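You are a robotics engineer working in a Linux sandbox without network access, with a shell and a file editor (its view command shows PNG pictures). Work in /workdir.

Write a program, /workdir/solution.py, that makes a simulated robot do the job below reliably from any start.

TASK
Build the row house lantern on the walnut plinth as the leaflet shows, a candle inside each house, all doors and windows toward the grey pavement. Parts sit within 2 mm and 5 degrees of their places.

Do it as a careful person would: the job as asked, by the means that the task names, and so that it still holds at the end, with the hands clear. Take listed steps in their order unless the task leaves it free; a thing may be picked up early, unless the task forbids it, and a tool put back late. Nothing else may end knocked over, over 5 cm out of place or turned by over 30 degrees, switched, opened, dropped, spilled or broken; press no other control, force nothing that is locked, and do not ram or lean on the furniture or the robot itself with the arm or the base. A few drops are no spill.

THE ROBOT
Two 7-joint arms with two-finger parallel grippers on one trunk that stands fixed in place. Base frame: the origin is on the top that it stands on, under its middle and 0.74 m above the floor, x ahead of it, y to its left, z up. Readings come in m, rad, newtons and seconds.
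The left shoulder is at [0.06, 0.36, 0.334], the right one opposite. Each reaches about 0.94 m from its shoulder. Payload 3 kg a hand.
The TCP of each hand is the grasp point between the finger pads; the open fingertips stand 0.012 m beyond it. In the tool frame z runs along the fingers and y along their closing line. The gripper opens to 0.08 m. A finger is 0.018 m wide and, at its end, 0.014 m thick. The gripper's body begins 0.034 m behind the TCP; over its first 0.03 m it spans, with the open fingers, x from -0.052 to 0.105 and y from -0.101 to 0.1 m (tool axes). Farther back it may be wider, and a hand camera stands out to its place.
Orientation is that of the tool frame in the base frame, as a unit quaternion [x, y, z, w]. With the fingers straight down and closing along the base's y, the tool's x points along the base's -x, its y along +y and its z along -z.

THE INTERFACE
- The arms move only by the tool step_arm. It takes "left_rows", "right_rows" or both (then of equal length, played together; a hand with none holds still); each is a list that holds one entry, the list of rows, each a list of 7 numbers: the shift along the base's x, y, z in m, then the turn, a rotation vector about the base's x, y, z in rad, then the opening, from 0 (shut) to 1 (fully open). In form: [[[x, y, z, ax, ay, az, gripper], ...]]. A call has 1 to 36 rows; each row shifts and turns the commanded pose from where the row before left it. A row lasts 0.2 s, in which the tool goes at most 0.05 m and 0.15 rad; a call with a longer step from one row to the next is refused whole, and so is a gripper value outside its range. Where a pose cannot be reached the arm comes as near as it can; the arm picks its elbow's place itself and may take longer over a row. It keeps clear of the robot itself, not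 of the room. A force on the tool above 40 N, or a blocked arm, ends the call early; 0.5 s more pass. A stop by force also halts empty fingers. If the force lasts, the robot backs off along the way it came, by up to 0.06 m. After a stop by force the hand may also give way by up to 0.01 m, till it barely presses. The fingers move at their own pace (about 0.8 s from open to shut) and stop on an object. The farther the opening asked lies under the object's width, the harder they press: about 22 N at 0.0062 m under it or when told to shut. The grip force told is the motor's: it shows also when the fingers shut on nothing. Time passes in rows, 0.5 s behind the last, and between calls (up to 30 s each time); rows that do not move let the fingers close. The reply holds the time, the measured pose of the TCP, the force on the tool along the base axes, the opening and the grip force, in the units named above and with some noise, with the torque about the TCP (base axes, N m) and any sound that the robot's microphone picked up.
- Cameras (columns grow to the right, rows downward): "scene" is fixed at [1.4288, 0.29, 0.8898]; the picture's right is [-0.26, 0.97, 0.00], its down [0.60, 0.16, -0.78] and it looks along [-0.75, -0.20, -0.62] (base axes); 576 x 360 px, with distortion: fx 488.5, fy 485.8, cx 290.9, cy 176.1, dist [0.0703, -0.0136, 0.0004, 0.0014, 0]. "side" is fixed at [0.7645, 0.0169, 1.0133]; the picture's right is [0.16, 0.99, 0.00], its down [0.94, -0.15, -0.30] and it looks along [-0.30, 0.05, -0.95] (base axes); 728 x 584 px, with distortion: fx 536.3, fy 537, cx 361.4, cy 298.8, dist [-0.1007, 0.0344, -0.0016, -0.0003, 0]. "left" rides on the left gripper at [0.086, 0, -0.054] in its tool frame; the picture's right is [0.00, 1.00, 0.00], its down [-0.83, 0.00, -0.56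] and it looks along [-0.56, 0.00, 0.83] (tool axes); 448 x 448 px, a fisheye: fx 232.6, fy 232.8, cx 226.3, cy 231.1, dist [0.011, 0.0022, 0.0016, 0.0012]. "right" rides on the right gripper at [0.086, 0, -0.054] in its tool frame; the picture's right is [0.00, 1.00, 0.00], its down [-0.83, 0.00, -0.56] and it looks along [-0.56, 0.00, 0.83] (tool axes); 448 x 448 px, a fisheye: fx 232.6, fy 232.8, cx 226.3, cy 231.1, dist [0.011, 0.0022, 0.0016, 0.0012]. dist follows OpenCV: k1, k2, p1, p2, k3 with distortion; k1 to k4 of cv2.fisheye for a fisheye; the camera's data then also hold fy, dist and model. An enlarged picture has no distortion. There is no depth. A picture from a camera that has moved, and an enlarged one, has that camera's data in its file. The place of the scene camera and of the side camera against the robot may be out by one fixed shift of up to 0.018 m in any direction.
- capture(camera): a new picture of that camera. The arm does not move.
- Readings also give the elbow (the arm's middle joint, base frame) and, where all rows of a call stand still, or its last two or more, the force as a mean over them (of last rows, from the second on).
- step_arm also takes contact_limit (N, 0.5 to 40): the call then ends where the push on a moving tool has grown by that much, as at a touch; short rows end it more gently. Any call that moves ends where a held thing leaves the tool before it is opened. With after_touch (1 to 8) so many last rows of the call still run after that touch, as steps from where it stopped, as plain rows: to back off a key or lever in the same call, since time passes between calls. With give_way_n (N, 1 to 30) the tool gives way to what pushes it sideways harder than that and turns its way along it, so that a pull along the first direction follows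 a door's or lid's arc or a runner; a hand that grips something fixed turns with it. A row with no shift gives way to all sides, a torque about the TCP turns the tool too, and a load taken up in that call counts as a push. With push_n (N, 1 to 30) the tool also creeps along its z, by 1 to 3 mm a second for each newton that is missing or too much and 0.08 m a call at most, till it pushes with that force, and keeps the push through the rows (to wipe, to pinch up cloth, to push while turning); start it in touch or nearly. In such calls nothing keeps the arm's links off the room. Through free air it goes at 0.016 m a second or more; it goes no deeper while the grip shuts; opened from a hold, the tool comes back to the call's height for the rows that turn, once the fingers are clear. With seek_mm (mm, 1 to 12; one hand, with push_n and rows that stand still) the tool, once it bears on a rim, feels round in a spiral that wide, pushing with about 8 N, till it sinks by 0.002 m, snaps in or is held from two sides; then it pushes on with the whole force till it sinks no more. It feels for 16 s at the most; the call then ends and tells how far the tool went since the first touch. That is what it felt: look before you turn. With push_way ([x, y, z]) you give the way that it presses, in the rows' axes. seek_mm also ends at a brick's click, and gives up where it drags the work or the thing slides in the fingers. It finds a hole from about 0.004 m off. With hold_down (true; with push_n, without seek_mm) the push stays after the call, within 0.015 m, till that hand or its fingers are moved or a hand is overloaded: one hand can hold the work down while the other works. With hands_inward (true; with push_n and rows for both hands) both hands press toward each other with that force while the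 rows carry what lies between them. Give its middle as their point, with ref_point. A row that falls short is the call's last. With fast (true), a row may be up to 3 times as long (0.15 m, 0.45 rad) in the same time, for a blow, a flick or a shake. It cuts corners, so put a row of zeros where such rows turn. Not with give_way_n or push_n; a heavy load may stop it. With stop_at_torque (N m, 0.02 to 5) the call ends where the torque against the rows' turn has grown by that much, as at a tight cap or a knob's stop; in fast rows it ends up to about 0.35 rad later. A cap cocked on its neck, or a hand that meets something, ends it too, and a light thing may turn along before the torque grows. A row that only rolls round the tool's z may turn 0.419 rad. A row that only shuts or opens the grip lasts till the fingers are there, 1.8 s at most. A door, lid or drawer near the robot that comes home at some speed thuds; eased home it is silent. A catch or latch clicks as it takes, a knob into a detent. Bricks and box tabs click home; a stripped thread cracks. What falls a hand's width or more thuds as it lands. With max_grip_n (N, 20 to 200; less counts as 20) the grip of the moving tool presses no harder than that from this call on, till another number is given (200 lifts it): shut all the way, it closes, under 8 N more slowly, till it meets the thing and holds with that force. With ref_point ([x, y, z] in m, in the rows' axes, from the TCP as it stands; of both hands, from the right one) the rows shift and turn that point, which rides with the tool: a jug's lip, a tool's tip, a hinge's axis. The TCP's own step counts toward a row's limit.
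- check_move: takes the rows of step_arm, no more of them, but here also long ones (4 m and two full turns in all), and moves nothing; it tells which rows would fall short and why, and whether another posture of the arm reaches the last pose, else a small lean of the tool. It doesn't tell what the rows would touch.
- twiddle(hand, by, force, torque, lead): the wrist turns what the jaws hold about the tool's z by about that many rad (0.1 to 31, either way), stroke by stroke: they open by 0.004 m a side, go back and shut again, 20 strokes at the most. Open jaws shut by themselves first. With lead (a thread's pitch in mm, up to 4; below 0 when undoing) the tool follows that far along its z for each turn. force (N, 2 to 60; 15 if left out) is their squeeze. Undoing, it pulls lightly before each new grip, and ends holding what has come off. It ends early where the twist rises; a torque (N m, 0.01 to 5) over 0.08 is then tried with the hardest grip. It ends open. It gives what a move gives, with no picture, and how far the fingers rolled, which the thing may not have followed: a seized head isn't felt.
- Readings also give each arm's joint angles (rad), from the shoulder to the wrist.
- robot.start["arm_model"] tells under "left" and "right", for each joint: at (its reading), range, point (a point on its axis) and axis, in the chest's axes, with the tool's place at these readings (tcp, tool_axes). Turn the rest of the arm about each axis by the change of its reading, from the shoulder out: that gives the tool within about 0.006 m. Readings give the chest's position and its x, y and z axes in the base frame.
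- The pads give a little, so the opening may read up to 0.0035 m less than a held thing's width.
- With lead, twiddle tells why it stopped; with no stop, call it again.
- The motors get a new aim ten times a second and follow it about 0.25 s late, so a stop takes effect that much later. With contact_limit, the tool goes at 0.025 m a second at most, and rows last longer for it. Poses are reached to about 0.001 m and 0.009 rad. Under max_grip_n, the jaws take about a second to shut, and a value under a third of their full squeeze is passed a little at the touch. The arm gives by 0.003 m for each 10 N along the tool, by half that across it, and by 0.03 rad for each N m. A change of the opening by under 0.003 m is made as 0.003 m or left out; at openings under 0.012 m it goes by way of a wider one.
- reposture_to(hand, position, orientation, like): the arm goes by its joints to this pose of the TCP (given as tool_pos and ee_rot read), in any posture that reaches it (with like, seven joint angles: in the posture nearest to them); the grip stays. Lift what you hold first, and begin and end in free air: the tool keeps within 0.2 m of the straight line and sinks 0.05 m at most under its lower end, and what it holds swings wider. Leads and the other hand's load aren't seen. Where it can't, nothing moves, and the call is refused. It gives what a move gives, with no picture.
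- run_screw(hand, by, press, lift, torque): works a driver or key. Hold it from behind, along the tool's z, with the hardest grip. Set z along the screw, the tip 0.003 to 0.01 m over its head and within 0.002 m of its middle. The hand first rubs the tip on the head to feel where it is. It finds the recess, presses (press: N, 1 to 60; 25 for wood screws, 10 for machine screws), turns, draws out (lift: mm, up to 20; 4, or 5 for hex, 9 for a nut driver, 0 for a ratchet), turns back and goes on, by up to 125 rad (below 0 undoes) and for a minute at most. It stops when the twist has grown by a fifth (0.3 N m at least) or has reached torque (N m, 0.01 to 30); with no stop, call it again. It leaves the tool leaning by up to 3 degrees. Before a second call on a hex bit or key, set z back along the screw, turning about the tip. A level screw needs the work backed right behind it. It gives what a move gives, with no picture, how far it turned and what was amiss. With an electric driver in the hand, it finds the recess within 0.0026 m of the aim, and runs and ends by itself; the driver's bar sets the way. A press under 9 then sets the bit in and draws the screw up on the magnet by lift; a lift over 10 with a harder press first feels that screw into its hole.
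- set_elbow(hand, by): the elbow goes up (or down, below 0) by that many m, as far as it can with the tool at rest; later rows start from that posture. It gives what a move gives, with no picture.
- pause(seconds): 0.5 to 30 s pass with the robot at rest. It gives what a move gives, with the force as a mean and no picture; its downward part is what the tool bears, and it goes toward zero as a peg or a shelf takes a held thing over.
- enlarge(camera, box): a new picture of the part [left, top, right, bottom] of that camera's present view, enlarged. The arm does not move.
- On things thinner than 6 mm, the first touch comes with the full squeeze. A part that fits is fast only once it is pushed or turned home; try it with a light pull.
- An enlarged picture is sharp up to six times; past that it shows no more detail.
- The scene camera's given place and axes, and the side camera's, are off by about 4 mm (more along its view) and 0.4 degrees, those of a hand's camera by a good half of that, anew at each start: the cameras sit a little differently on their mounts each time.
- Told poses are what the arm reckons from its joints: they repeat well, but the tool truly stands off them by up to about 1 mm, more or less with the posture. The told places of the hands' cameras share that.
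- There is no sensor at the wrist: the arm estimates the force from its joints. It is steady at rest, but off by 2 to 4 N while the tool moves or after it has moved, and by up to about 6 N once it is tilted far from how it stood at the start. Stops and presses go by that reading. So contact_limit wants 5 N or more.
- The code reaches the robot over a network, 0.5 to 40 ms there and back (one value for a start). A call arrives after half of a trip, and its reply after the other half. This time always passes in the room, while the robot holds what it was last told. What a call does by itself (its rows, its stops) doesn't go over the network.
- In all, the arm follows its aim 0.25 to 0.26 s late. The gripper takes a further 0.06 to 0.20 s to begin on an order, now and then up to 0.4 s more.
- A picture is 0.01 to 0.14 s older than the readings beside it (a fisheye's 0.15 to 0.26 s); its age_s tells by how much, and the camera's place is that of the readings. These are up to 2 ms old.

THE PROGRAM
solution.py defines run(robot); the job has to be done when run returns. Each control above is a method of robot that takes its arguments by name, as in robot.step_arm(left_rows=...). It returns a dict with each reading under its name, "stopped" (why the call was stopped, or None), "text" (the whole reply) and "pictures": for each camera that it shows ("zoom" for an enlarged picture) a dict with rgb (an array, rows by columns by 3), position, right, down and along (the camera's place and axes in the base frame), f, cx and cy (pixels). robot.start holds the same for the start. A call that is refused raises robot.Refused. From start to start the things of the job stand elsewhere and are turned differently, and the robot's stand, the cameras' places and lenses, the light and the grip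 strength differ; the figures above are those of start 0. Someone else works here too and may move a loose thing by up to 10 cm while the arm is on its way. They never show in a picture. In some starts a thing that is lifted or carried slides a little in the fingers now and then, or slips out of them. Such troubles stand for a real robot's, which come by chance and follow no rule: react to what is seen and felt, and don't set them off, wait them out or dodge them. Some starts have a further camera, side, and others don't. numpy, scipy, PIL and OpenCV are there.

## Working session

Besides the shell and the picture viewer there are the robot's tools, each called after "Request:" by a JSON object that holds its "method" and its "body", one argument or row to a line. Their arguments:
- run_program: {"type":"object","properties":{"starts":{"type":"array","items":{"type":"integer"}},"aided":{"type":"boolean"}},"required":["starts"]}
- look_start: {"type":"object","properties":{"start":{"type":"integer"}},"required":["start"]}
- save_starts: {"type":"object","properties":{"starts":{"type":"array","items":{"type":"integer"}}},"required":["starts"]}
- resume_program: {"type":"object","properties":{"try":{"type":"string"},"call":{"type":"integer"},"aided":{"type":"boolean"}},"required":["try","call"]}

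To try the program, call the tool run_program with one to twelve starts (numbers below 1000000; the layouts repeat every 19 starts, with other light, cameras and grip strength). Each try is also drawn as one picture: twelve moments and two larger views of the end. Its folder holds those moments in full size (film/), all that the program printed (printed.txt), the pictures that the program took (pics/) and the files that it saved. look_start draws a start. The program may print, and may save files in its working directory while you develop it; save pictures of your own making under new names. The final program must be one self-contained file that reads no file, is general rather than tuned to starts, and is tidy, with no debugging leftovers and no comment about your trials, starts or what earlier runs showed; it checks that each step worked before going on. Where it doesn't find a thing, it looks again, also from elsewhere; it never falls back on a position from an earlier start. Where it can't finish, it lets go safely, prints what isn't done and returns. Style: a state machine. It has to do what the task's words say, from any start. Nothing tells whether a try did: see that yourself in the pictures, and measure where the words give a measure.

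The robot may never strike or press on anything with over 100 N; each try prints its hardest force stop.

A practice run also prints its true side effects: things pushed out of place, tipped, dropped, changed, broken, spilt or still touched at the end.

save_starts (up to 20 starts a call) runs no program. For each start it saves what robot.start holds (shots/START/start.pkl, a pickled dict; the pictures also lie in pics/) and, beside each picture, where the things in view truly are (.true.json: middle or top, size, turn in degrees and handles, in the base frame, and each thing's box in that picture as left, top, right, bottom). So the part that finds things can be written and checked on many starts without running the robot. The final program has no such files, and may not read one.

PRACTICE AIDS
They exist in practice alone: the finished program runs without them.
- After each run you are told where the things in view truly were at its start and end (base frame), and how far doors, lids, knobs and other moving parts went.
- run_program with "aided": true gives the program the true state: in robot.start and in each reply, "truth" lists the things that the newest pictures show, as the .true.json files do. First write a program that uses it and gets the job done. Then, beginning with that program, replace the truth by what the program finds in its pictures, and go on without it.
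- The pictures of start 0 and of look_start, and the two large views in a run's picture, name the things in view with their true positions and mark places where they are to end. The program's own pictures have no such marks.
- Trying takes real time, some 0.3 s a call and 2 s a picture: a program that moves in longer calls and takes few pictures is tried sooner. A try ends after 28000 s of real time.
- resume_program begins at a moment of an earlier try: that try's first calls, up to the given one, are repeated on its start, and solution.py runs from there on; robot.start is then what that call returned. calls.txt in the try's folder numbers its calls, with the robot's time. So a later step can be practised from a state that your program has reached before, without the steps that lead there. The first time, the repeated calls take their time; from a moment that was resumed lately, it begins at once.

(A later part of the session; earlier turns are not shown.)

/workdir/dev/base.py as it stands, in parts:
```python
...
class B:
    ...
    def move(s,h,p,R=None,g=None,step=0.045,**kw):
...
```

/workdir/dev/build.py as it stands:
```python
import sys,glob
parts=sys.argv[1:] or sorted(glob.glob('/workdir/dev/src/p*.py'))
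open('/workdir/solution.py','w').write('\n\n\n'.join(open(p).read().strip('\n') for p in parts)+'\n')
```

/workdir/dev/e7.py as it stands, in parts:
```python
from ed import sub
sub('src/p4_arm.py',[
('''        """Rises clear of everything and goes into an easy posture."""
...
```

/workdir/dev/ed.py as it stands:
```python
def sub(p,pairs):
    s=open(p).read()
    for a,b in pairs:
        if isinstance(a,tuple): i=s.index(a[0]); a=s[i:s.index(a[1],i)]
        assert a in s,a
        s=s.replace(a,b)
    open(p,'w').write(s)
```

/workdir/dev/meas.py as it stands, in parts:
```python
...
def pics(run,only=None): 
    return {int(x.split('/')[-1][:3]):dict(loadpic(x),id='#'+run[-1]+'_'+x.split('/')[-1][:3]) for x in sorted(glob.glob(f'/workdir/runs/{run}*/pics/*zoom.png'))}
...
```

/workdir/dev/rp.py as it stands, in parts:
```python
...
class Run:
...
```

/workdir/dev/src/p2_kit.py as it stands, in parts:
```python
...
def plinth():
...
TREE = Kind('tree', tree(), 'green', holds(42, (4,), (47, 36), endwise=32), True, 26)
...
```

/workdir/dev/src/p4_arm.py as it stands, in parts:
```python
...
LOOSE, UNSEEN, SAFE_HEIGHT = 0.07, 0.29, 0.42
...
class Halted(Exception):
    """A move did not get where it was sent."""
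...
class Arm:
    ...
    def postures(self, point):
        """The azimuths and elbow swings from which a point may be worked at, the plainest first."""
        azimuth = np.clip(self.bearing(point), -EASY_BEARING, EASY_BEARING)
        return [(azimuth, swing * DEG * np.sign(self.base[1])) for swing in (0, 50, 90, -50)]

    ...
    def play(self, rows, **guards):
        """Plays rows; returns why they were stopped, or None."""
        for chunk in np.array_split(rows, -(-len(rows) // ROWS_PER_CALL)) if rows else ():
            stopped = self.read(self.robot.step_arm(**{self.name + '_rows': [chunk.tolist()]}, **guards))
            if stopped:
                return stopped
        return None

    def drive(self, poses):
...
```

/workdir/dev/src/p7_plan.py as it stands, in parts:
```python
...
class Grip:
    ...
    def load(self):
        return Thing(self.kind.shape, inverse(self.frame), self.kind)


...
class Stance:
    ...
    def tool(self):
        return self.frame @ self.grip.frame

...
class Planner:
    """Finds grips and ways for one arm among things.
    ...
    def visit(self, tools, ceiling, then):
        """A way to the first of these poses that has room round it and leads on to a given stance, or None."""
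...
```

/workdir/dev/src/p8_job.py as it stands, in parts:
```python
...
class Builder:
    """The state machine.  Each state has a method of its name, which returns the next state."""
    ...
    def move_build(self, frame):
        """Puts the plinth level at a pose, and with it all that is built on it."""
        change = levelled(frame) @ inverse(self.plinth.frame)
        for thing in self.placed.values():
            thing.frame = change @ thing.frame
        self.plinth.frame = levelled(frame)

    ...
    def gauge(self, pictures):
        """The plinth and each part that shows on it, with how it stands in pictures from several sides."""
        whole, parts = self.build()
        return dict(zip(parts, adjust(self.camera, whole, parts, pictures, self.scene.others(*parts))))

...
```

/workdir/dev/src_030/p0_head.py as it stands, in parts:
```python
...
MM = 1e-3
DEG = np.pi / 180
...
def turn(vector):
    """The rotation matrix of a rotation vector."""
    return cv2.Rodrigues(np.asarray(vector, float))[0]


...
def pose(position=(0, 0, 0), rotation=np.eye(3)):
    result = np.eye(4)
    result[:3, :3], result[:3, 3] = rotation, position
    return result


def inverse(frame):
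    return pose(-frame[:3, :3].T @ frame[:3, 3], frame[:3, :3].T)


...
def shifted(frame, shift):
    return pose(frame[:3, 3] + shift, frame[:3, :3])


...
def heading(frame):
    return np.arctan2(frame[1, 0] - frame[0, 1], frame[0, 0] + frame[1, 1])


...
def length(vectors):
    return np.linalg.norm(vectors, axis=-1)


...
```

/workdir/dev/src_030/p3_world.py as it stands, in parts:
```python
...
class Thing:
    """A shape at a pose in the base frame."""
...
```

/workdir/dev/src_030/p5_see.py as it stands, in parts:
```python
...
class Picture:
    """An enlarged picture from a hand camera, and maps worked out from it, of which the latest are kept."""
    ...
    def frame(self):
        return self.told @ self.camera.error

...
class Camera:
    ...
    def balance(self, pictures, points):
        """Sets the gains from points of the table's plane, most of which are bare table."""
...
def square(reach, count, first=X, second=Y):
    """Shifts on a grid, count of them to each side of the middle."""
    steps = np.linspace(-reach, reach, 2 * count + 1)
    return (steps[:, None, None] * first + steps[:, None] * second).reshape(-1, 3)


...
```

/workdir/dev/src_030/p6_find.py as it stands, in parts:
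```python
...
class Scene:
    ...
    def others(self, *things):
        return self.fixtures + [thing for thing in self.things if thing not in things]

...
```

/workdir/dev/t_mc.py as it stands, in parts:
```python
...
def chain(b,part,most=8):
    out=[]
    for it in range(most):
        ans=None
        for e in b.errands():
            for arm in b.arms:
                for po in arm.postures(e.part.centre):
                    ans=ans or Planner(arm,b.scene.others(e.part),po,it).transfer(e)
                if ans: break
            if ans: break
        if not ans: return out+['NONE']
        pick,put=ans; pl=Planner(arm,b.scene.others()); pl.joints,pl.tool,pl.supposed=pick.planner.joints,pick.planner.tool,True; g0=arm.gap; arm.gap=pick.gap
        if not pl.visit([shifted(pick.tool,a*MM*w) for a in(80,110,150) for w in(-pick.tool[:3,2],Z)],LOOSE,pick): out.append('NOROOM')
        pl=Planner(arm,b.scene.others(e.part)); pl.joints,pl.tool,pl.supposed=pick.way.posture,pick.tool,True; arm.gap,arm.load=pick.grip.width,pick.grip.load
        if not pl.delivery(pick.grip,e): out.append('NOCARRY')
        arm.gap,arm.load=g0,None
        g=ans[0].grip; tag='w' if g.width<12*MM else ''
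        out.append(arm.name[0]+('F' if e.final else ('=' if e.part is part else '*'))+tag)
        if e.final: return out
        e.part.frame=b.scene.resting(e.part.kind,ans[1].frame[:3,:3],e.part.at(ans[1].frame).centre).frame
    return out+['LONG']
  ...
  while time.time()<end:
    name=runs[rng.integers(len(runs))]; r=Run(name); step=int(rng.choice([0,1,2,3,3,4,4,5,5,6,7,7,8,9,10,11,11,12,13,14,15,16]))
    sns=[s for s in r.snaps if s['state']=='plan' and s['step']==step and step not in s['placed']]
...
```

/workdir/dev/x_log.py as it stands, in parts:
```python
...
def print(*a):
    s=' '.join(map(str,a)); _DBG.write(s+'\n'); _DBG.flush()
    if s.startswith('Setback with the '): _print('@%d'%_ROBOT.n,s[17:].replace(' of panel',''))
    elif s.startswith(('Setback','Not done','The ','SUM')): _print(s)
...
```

```bash
cd /workdir/dev; grep -h -A5 "gap2[01] \|gap1[0-9] " ../runs/035*/debug.txt | grep "grasp>\|held@" | awk '/grasp/{g=$NF} /held/{print g,$2}' | tr '\n' ';'; echo; grep -B8 -A26 "left the fingers" ../runs/035_start208/debug.txt | cut -c1-160; grep -B3 -A22 "n532" ../runs/035_start202/debug.txt | cut -c1-150 | head -24; python3 - <<'E'
import pickle
d=pickle.load(open('/workdir/runs/035_start208/calls.pkl','rb'))
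for i,(n,kw,c,_) in enumerate(d['log'][955:972],956):
    if isinstance(c,dict) and 'left_tool_pos' in c: print(i,n,c['time'],c['left_tool_pos'],c['left_finger_gap'],c['left_grasp_force'],c['left_contact_force'],[l for l in c['text'].split('\n') if 'sound' in l or 'heard' in l])
E
```

```text
7.7 e0.73;8.0 e0.64;8.0 e0.67;7.5 e0.61;7.7 e0.77;7.7 e0.66;8.0 e0.70;7.8 e0.60;8.1 e0.72;7.8 e0.58;7.8 e0.63;7.8 e0.62;7.8 e0.63;8.1 e0.76;8.0 e0.76;8.0 e0.71;8.0 e0.43;8.0 e0.71;8.0 e0.62;8.0 e0.76;8.0 e0.71;8.1 e0.65;8.1 e0.66;7.8 e0.57;7.8 e0.64;7.8 e0.63;7.8 e0.54;7.8 e0.64;
choose>INSPECT n947 t1152 real1382 cpu0 == the tree of panel 8
    examine@951 tree 1 e0.75 p0.94 s206 lean 0 
plan>APPROACH n953 t1159 real1402 cpu9 left final=True az72 tilt-20 gap38 at [0.016 0.    0.047]
    refit@957 tree e0.78 p0.70 s234 moved [-0.4  1.4 -0. ] 
    feel 0.2 force [0.4, 2.7, 0.3]
grasp>TRANSPORT n962 t1179 real1410 cpu0 gap 24.0
    stopped@963: in row 6 (left hand): the held thing left the tool; the commanded pose is now the 
    held@970 e0.19 p0.00 s190 moved [  3.2   0.1 -11.1] turn 0.0 
Setback with the tree of panel 8: the part has left the fingers
    build@977 True err 0.6 0.2 y0.0
    build@982 True err 0.6 -0.8 y0.1
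    build@987 True err 1.1 0.4 y-0.0
Setback with the tree of panel 8: it is not in its place
survey>TAKE_STOCK n1019 t1228 real1471 cpu0 20 things
    examine_freely@1027 tree 2 e0.41 p0.43 s168 lean 15 
    examine_freely@1035 tree 2 e0.73 p0.86 s524 lean 87 
take_stock>MEASURE n1035 t1251 real1504 cpu13 21 things
    gauge@1051 4 views cam [ 0.2  1.7 -0.9] [ 0.19 -0.04 -0.06] plinth e0.85 err 0.2 -0.0 y0.0
    6(0.6 -0.3 z0.5 y0.2 e69) 10(0.9 0.1 z0.6 y-0.0 e80) 11(0.3 -0.1 z0.5 y-0.3 e78) 12(-0.9 0.4 z0.5 y-0.0 e70) 13(-0.4 0.1 z0.8 y0.0 e67) 14(0.2 1.0 z0.2 y0.0
choose>VERIFY n1051 t1280 real1532 cpu0 == the chimney pot of panel 7
    build@1056 True err 0.8 -0.0 y0.0
choose>INSPECT n1056 t1286 real1538 cpu0 == the tree of panel 8
    examine@1060 tree 1 e0.81 p0.92 s208 lean 0 
plan>APPROACH n1065 t1329 real1630 cpu54 left final=True az-24 tilt30 gap38 at [-0.021  0.     0.04 ]
    refit@1069 tree e0.95 p0.93 s101 moved [ 0.1  0.1 -0.5] 
    feel 0.2 force [0.7, 0.9, -0.3]
grasp>TRANSPORT n1074 t1355 real1642 cpu0 gap 24.5
    held@1079 e0.89 p0.85 s171 moved [ 1.2 -0.  -0.4] turn 0.4 
    build@1080 True err 1.2 0.3 y0.0
    refit@1080 plinth e0.96 p0.47 s726 moved [-0.2  0.  -0.2] err 1.1 0.4 y0.0
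    feel 0.3 force [-1.5, -0.2, -0.2]
    trim [-0.1  0.   0.8]
    build@1092 True err 1.4 0.1 y0.0
choose>INSPECT n1092 t1379 real1682 cpu0 == the tree of panel 8
    examine@1096 tree 1 e0.20 p0.59 s205 lean 0 
    stopped@531: in row 8 (left hand): the force on the tool changed by as much as was asked; the c
    feel 5.0 force [-1.1, -1.6, -1.0]
Setback with the teal upper floor of panel 4: a part is set aside
choose>INSPECT n532 t618 real764 cpu0 == the teal upper floor of panel 4
    examine@536 teal upper floor 1 e0.84 p0.67 s1080 lean 0 err 0.2 0.3 y0.2
plan>APPROACH n538 t622 real784 cpu10 left final=False az-45 tilt-10 gap68 at [ 0.005 -0.     0.03 ]
    refit@542 teal upper floor e0.84 p0.74 s1016 moved [ 0.1 -0.2 -0.3] err 0.3 0.0 y0.2
    feel 0.2 force [-1.8, -2.2, 0.0]
grasp>TRANSPORT n547 t642 real793 cpu0 gap 56.0
    held@552 e0.83 p0.90 s853 moved [-0.3 -0.1 -0.5] turn 0.1 err 1.0 0.0 y0.0
    stopped@556: in row 10 (left hand): the force on the tool changed by as much as was asked; the 
    feel 4.2 force [0.2, -1.5, 0.6]
Setback with the teal upper floor of panel 4: a part is set aside
choose>INSPECT n557 t655 real816 cpu0 == the teal upper floor of panel 4
    examine@561 teal upper floor 1 e0.84 p0.68 s1059 lean 0 err 0.9 0.5 y0.6
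plan>APPROACH n566 t674 real836 cpu4 left final=True az-128 tilt-20 gap64 at [-0.001  0.     0.032]
    refit@571 teal upper floor e0.88 p0.78 s691 moved [-1.7 -1.1 -0.4] err -0.7 -0.7 y0.5
    feel 0.6 force [-1.2, -1.1, 0.3]
grasp>TRANSPORT n576 t691 real852 cpu0 gap 52.0
    held@581 e0.82 p0.90 s462 moved [-0.5 -0.4  0.4] turn 0.0 err 0.6 -1.4 y0.3
    build@582 True err 0.0 -1.0 y0.3
    refit@582 teal ground floor e0.72 p0.49 s367 moved [-0.2  0.2 -0.1] err 0.9 -1.0 y0.3
    feel 0.3 force [-1.9, -1.3, -1.4]
    trim [ 0.3 -0.2  0. ]
956 pause 1172.7 [0.7097, 0.2295, 0.1305] 0.0382 0.1 [-0.9, 1.2, 0.3] []
959 step_arm 1173.9 [0.6995, 0.2045, 0.099] 0.0382 0.1 [-1.7, 1.7, 0.1] []
960 step_arm 1176.2 [0.7011, 0.2054, 0.0582] 0.0382 0.1 [0.5, 2.9, -0.4] []
961 step_arm 1177.5 [0.7003, 0.205, 0.0552] 0.0382 0.0 [0.4, 2.7, 0.3] []
962 step_arm 1178.6 [0.7003, 0.205, 0.0551] 0.024 26.7 [-2.0, 1.1, -0.4] []
963 step_arm 1181.7 [0.6991, 0.205, 0.2153] 0.0 18.9 [-0.1, 0.6, -0.6] ['heard: thud']
964 step_arm 1183.6 [0.643, 0.2193, 0.4199] 0.0 19.3 [0.2, 1.4, -1.4] []
965 reposture_to 1186.0 [0.5288, -0.082, 0.3948] 0.0 19.3 [-0.5, 1.2, -1.1] []
968 step_arm 1190.2 [0.3124, 0.0314, 0.126] 0.0 19.3 [0.9, 0.5, 0.0] []
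969 pause 1191.2 [0.312, 0.0313, 0.1261] 0.0 19.0 [0.9, 1.1, 0.6] []
971 pause 1192.5 [0.312, 0.0313, 0.1261] 0.0 19.1 [1.0, 0.9, 0.4] []
972 step_arm 1193.8 [0.3125, 0.0313, 0.1862] 0.0 19.3 [-0.4, 1.6, -2.0] []
```

```bash
cd /workdir/dev; cat > /tmp/e.py <<'E'
from ed import sub
sub('src/p4_arm.py',[("""        \"\"\"Plays rows; returns why they were stopped, or None.\"\"\"""","""        \"\"\"Plays rows; returns why they were stopped, or None.  A part that slips out halts the whole move.\"\"\""""),
("""**guards))
            if stopped:
""","""**guards))
            if stopped and 'left the tool' in stopped:
                raise Halted('the part has slipped out')
            if stopped:
""")])
E
PYTHONPATH=. python3 /tmp/e.py
cat > t_g203.py <<'E'
"""measures a final build from its last pictures (runs without a log)"""
from rp import *
import json
def measure(name,row):
    T=np.array([[float(v) for v in t.split()] for t in row.split(';')]); b=Builder(type('R',(),dict(start=Run('033_start215').d['start'],Refused=RuntimeError)))
    cam=b.cameras[b.arms[0]]; b.arm=b.arms[0]; b.plinth.frame=pose((T[0,0]*MM,T[0,1]*MM,0),turn(T[0,3]*DEG*Z)); b.scene.things=[b.plinth]
    for s in b.steps: b.placed[s]=Thing(s.kind.shape,b.plinth.frame@s.place,s.kind); b.scene.things.append(b.placed[s])
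    fs=sorted(glob.glob('/workdir/runs/%s/pics/*_zoom.png'%name),key=lambda f:int(f.split('/')[-1].split('_')[0]))[-4:]; pics=[]
    for f in fs:
        d=json.load(open(f[:-3]+'json')); d['rgb']=cv2.imread(f)[:,:,::-1].copy(); p=Picture(cam,d); p.hand=[]; pics.append(p)
    cam.balance(pics,square(.2,30)+b.plinth.frame[:3,3])
    for _ in range(3):
        r=b.gauge(pics); b.move_build(r[b.plinth].frame)
    P=r[b.plinth].frame; off={s:(inverse(P@s.place)@r[b.placed[s]].frame)[:3,3]*1e3 for s in b.steps if b.placed[s] in r}; w=sorted(off,key=lambda s:-length(off[s][:2]))[:3]
    print(name[-3:],'plinth',(P[:2,3]*1e3).round(1),'%.1f'%(heading(P)/DEG),'|',', '.join('%s %.1f'%(s.kind.name,length(off[s][:2])) for s in w),'| trees',[(round(float(length(off[s][:2])),1),round(float(off[s][2]),1)) for s in off if s.kind is TREE],flush=True)
for line in open(sys.argv[2]):
    n,row=line.split(':'); measure('%s_start%s'%(sys.argv[1],n),row)
E
OMP_NUM_THREADS=1 python3 t_g203.py 031 end31.txt
```

```text
200 plinth [403.   19.2] -92.3 | yellow ground floor 0.7, chimney pot 0.6, teal upper floor 0.6 | trees [(0.3, -0.0), (0.1, -0.4)]
201 plinth [427.5 -24.1] 103.1 | tree 0.8, flat roof 0.8, tree 0.8 | trees [(0.8, -0.3), (0.8, -0.4)]
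202 plinth [405.  -16.6] 120.0 | tree 1.3, tree 1.3, chimney pot 0.9 | trees [(1.3, -0.4), (1.3, -0.4)]
203 plinth [387.5  55.5] -167.3 | gable roof 1.1, tree 1.0, tree 0.8 | trees [(0.8, 0.1), (1.0, 0.2)]
204 plinth [405.7  24.2] 155.7 | tree 1.2, chimney pot 0.8, red upper floor 0.7 | trees [(1.2, -0.2), (0.2, -0.1)]
205 plinth [412.5  -5. ] -76.0 | mansard roof 0.6, tree 0.5, tree 0.5 | trees [(0.5, -0.7), (0.5, -0.8)]
206 plinth [431.4  25.2] -14.3 | tree 0.8, teal ground floor 0.7, gable roof 0.6 | trees [(0.3, -0.2), (0.8, -0.3)]
207 plinth [428.1  48. ] -48.9 | chimney pot 1.0, flat roof 0.9, teal upper floor 0.7 | trees [(0.4, 0.1), (0.4, -0.1)]
208 plinth [421.9  17.8] -15.1 | tree 0.8, tree 0.6, red ground floor 0.5 | trees [(0.8, -0.5), (0.6, -0.3)]
209 plinth [473.9 -13.5] 169.9 | chimney pot 1.3, tree 1.2, mansard roof 0.8 | trees [(1.2, -0.5), (0.7, -0.3)]
```

```bash
cd /workdir/dev; sed -i 's/rng.choice(\[0,1,2,3,3,4,4,5,5,6,7,7,8,9,10,11,11,12,13,14,15,16\])/rng.choice(eval(os.environ.get("STEPS","range(17)")))/' t_mc.py; export OMP_NUM_THREADS=1; (STEPS="[3,3,4,4,5]" python3 t_mc.py 3 1500 > /tmp/mc3.txt 2>&1 &) ; STEPS="[6,7,9,10,11,11,11,12,12,13,14,15,16,0,1,2]" python3 t_mc.py 4 1500 > /tmp/mc4.txt 2>&1; sleep 30; wc -l /tmp/mc3.txt /tmp/mc4.txt; cat /tmp/mc3.txt /tmp/mc4.txt | sed 's/.*\] //; s/ [0-9]*s$//' | sort | uniq -c | sort -rn;  cat /tmp/mc3.txt /tmp/mc4.txt | grep 'NO\|LONG'
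```

```text
Still running in the background as job /tmp/bash_jobs.1000/397dfa59d65b (pid 17699).
```

```bash
cat /tmp/bash_jobs.1000/397dfa59d65b/stdout | cut -c1-150
```

```text
 1257 /tmp/mc3.txt
  653 /tmp/mc4.txt
 1910 total
   1804 lF
     44 l=w lF
     40 l= lF
     12 NOROOM lF
      8 rF
      1 NOROOM l=w lF
      1 NOROOM l= lF
3_171 start78 teal ground f [ 0.16  -0.201] NOROOM l=w lF 10s
3_403 start89 red ground fl [ 0.248 -0.209] NOROOM lF 0s
3_614 start71 yellow ground [ 0.135 -0.196] NOROOM lF 0s
3_782 start82 yellow ground [ 0.12  -0.206] NOROOM lF 1s
3_976 start85 teal ground f [ 0.276 -0.25 ] NOROOM lF 0s
3_1089 start66 teal ground f [ 0.279 -0.245] NOROOM lF 0s
3_1230 start82 yellow ground [ 0.132 -0.202] NOROOM lF 0s
3_1234 start73 yellow ground [ 0.148 -0.176] NOROOM lF 0s
3_1257 start69 teal ground f [ 0.134 -0.2  ] NOROOM l= lF 9s
4_127 start71 red upper flo [ 0.236 -0.19 ] NOROOM lF 0s
4_149 start59 teal upper fl [ 0.176 -0.079] NOROOM lF 0s
4_189 start58 teal upper fl [ 0.241 -0.204] NOROOM lF 0s
4_612 start74 teal upper fl [ 0.166 -0.136] NOROOM lF 0s
4_613 start78 candle [0.564 0.317] NOROOM lF 0s
```

```bash
cd /workdir/dev; cat > /tmp/e.py <<'E'
from ed import sub
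sub('t_mc.py',[("""        if not pl.visit([shifted(pick.tool,a*MM*w) for a in(80,110,150) for w in(-pick.tool[:3,2],Z)],LOOSE,pick): out.append('NOROOM')
""","""        offs=[shifted(pick.tool,a*MM*w) for a in(80,110,150) for w in(-pick.tool[:3,2],Z)]
        if not pl.visit(offs,LOOSE,pick):
            if any(Planner(arm,b.scene.others(),po).visit(offs,LOOSE,pick) for po in arm.postures(offs[0][:3,3])): out.append('repost')
            else: out.append('NOROOM'); arm.gap=g0; continue
""")])
E
PYTHONPATH=. python3 /tmp/e.py; export OMP_NUM_THREADS=1; (STEPS="[3,3,4,4,5]" python3 t_mc.py 3 540 > /tmp/mc3.txt 2>&1 &) ; STEPS="[6,7,9,10,11,11,11,12,12,13,14,15,16,0,1,2]" timeout 570 python3 t_mc.py 4 540 > /tmp/mc4.txt 2>&1; wc -l /tmp/mc3.txt /tmp/mc4.txt;  cat /tmp/mc3.txt /tmp/mc4.txt | grep 'NO\|LONG\|repost'
```

```text
  455 /tmp/mc3.txt
  229 /tmp/mc4.txt
  684 total
3_171 start78 teal ground f [ 0.16  -0.201] repost l=w lF 10s
3_403 start89 red ground fl [ 0.248 -0.209] repost lF 1s
4_127 start71 red upper flo [ 0.236 -0.19 ] repost lF 0s
4_149 start59 teal upper fl [ 0.176 -0.079] repost lF 0s
4_189 start58 teal upper fl [ 0.241 -0.204] repost lF 0s
```

```bash
cd /workdir/dev; rm -rf src_035; cp -r src src_035; python3 build.py; python3 lint.py | tail -1; grep -c "_ROBOT\|truth\|pickle\|open(" ../solution.py; diff -r src_030 src | grep '^[<>]' | cut -c1-125 | grep '^>' ; md5sum ../solution.py
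```

```text
2211 lines; over 120: 0 max 120
0
> GROUND_HEIGHT, UPPER_HEIGHT, WALL = 42, 36, 8.7
>     pitch is its turn about its x as it stands, and rim the height of the walls of one that is open at the top.
>     def __init__(self, name, shape, paint, pads=(), spun=False, width=2 * DEPTH, pitch=0, rim=None):
>         self.widths, self.stand, self.rim = (2 * WIDTH * MM, width * MM, 2 * shape.half[2]), turn(pitch * DEG * X), rim
> GROUND = {paint: Kind(f'{paint} ground floor', ground_floor(paint), paint, holds(33, (11, 19), (37, 22, 10), 33),
>                       rim=GROUND_HEIGHT) for paint in COLOURS}
> UPPER = {paint: Kind(f'{paint} upper floor', upper_floor(paint), paint, holds(27, (11, 19), (31, 18, 10), 27),
>                      rim=UPPER_HEIGHT) for paint in COLOURS}
>     def follow(self, joints, poses, caution=1.0):
>         The margin to the limits grows along the way, as the forecast gets less sure; caution scales it.
>             margin = caution * min(JOINT_MARGIN, 0.015 + 0.003 * len(postures))
>             if agilities[-1] < min(caution * LEAST_AGILITY, 0.8 * agilities[0]):
>     def route(self, joints, start, end, things, gap, load=None, ceiling=LOOSE, leeway=0.0, caution=1.0):
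>                 postures = self.follow(joints, up + across + down, caution)
>         """Plays rows; returns why they were stopped, or None.  A part that slips out halts the whole move."""
>             if stopped and 'left the tool' in stopped:
>                 raise Halted('the part has slipped out')
> # The caution with which a carry is planned before the part is in the hand.
> FORESIGHT = 1.25
>     cost: float
>     inside: bool = False
> def pad_frame(centre, squaring, tilt):
>     """The tool's pose with its pads about a point."""
>     rotation = turn(squaring * DEG) @ hand_turn(0, tilt * DEG)
>     return pose(centre - PAD_CENTRE * rotation[:, 2], rotation)
> 
> 
>     """The grips across a whole part."""
>                 yield Grip(kind, pad_frame(centre, squaring, tilt), kind.widths[axis], 0.6 * rank + 5 * awkward)
> 
> 
> def pinches(kind):
>     """The grips on one wall of a storey, with a finger inside it."""
>     for axis, side in itertools.product((0, 1), (-1, 1)):
>         centre = side * (kind.widths[axis] - WALL * MM) / 2 * (X, Y)[axis] + (kind.rim - 2) * MM * Z
>         for squaring, tilt in itertools.product(SQUARINGS[axis], range(-30, 31, 10)):
>             yield Grip(kind, pad_frame(centre, squaring, tilt), WALL * MM, cost=10, inside=True)
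>     def grips(self):
>         """The ways to hold the part.  A standing storey that is only set aside may be pinched by one wall."""
>         yield from grips(self.part.kind)
>         if self.part.kind.rim and not self.final and lean(self.part.frame) < 10 * DEG:
>             yield from pinches(self.part.kind)
> 
>         held = [] if self.grip.inside else [self.grip.load.at(self.frame)]
>             if room > 0.45 * margin and clearance(held, points, reach=AMPLE) > 0.45 * margin:
>     def follows(self, way, tool, load, **limits):
>         """Whether the stance can be taken from a pose of the tool at the end of a way."""
>         arm, things = self.planner.arm, self.planner.things
>         return arm.route(way.posture, tool, self.tool, things, self.gap, load, **limits) is not None
> 
>                 if way and (then is None or then.follows(way, tool, arm.load)) and self.allows(way):
>         for grip in errand.grips():
>             leads_on = put.follows(pick.way, pick.tool, pick.grip.load, caution=FORESIGHT)
>             if leads_on and pick.is_allowed and put.is_allowed:
>         put.grip = replace(put.grip, frame=inverse(arm.load.frame))
5dc92c76f96fefef173369fc0d98251a  ../solution.py
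```

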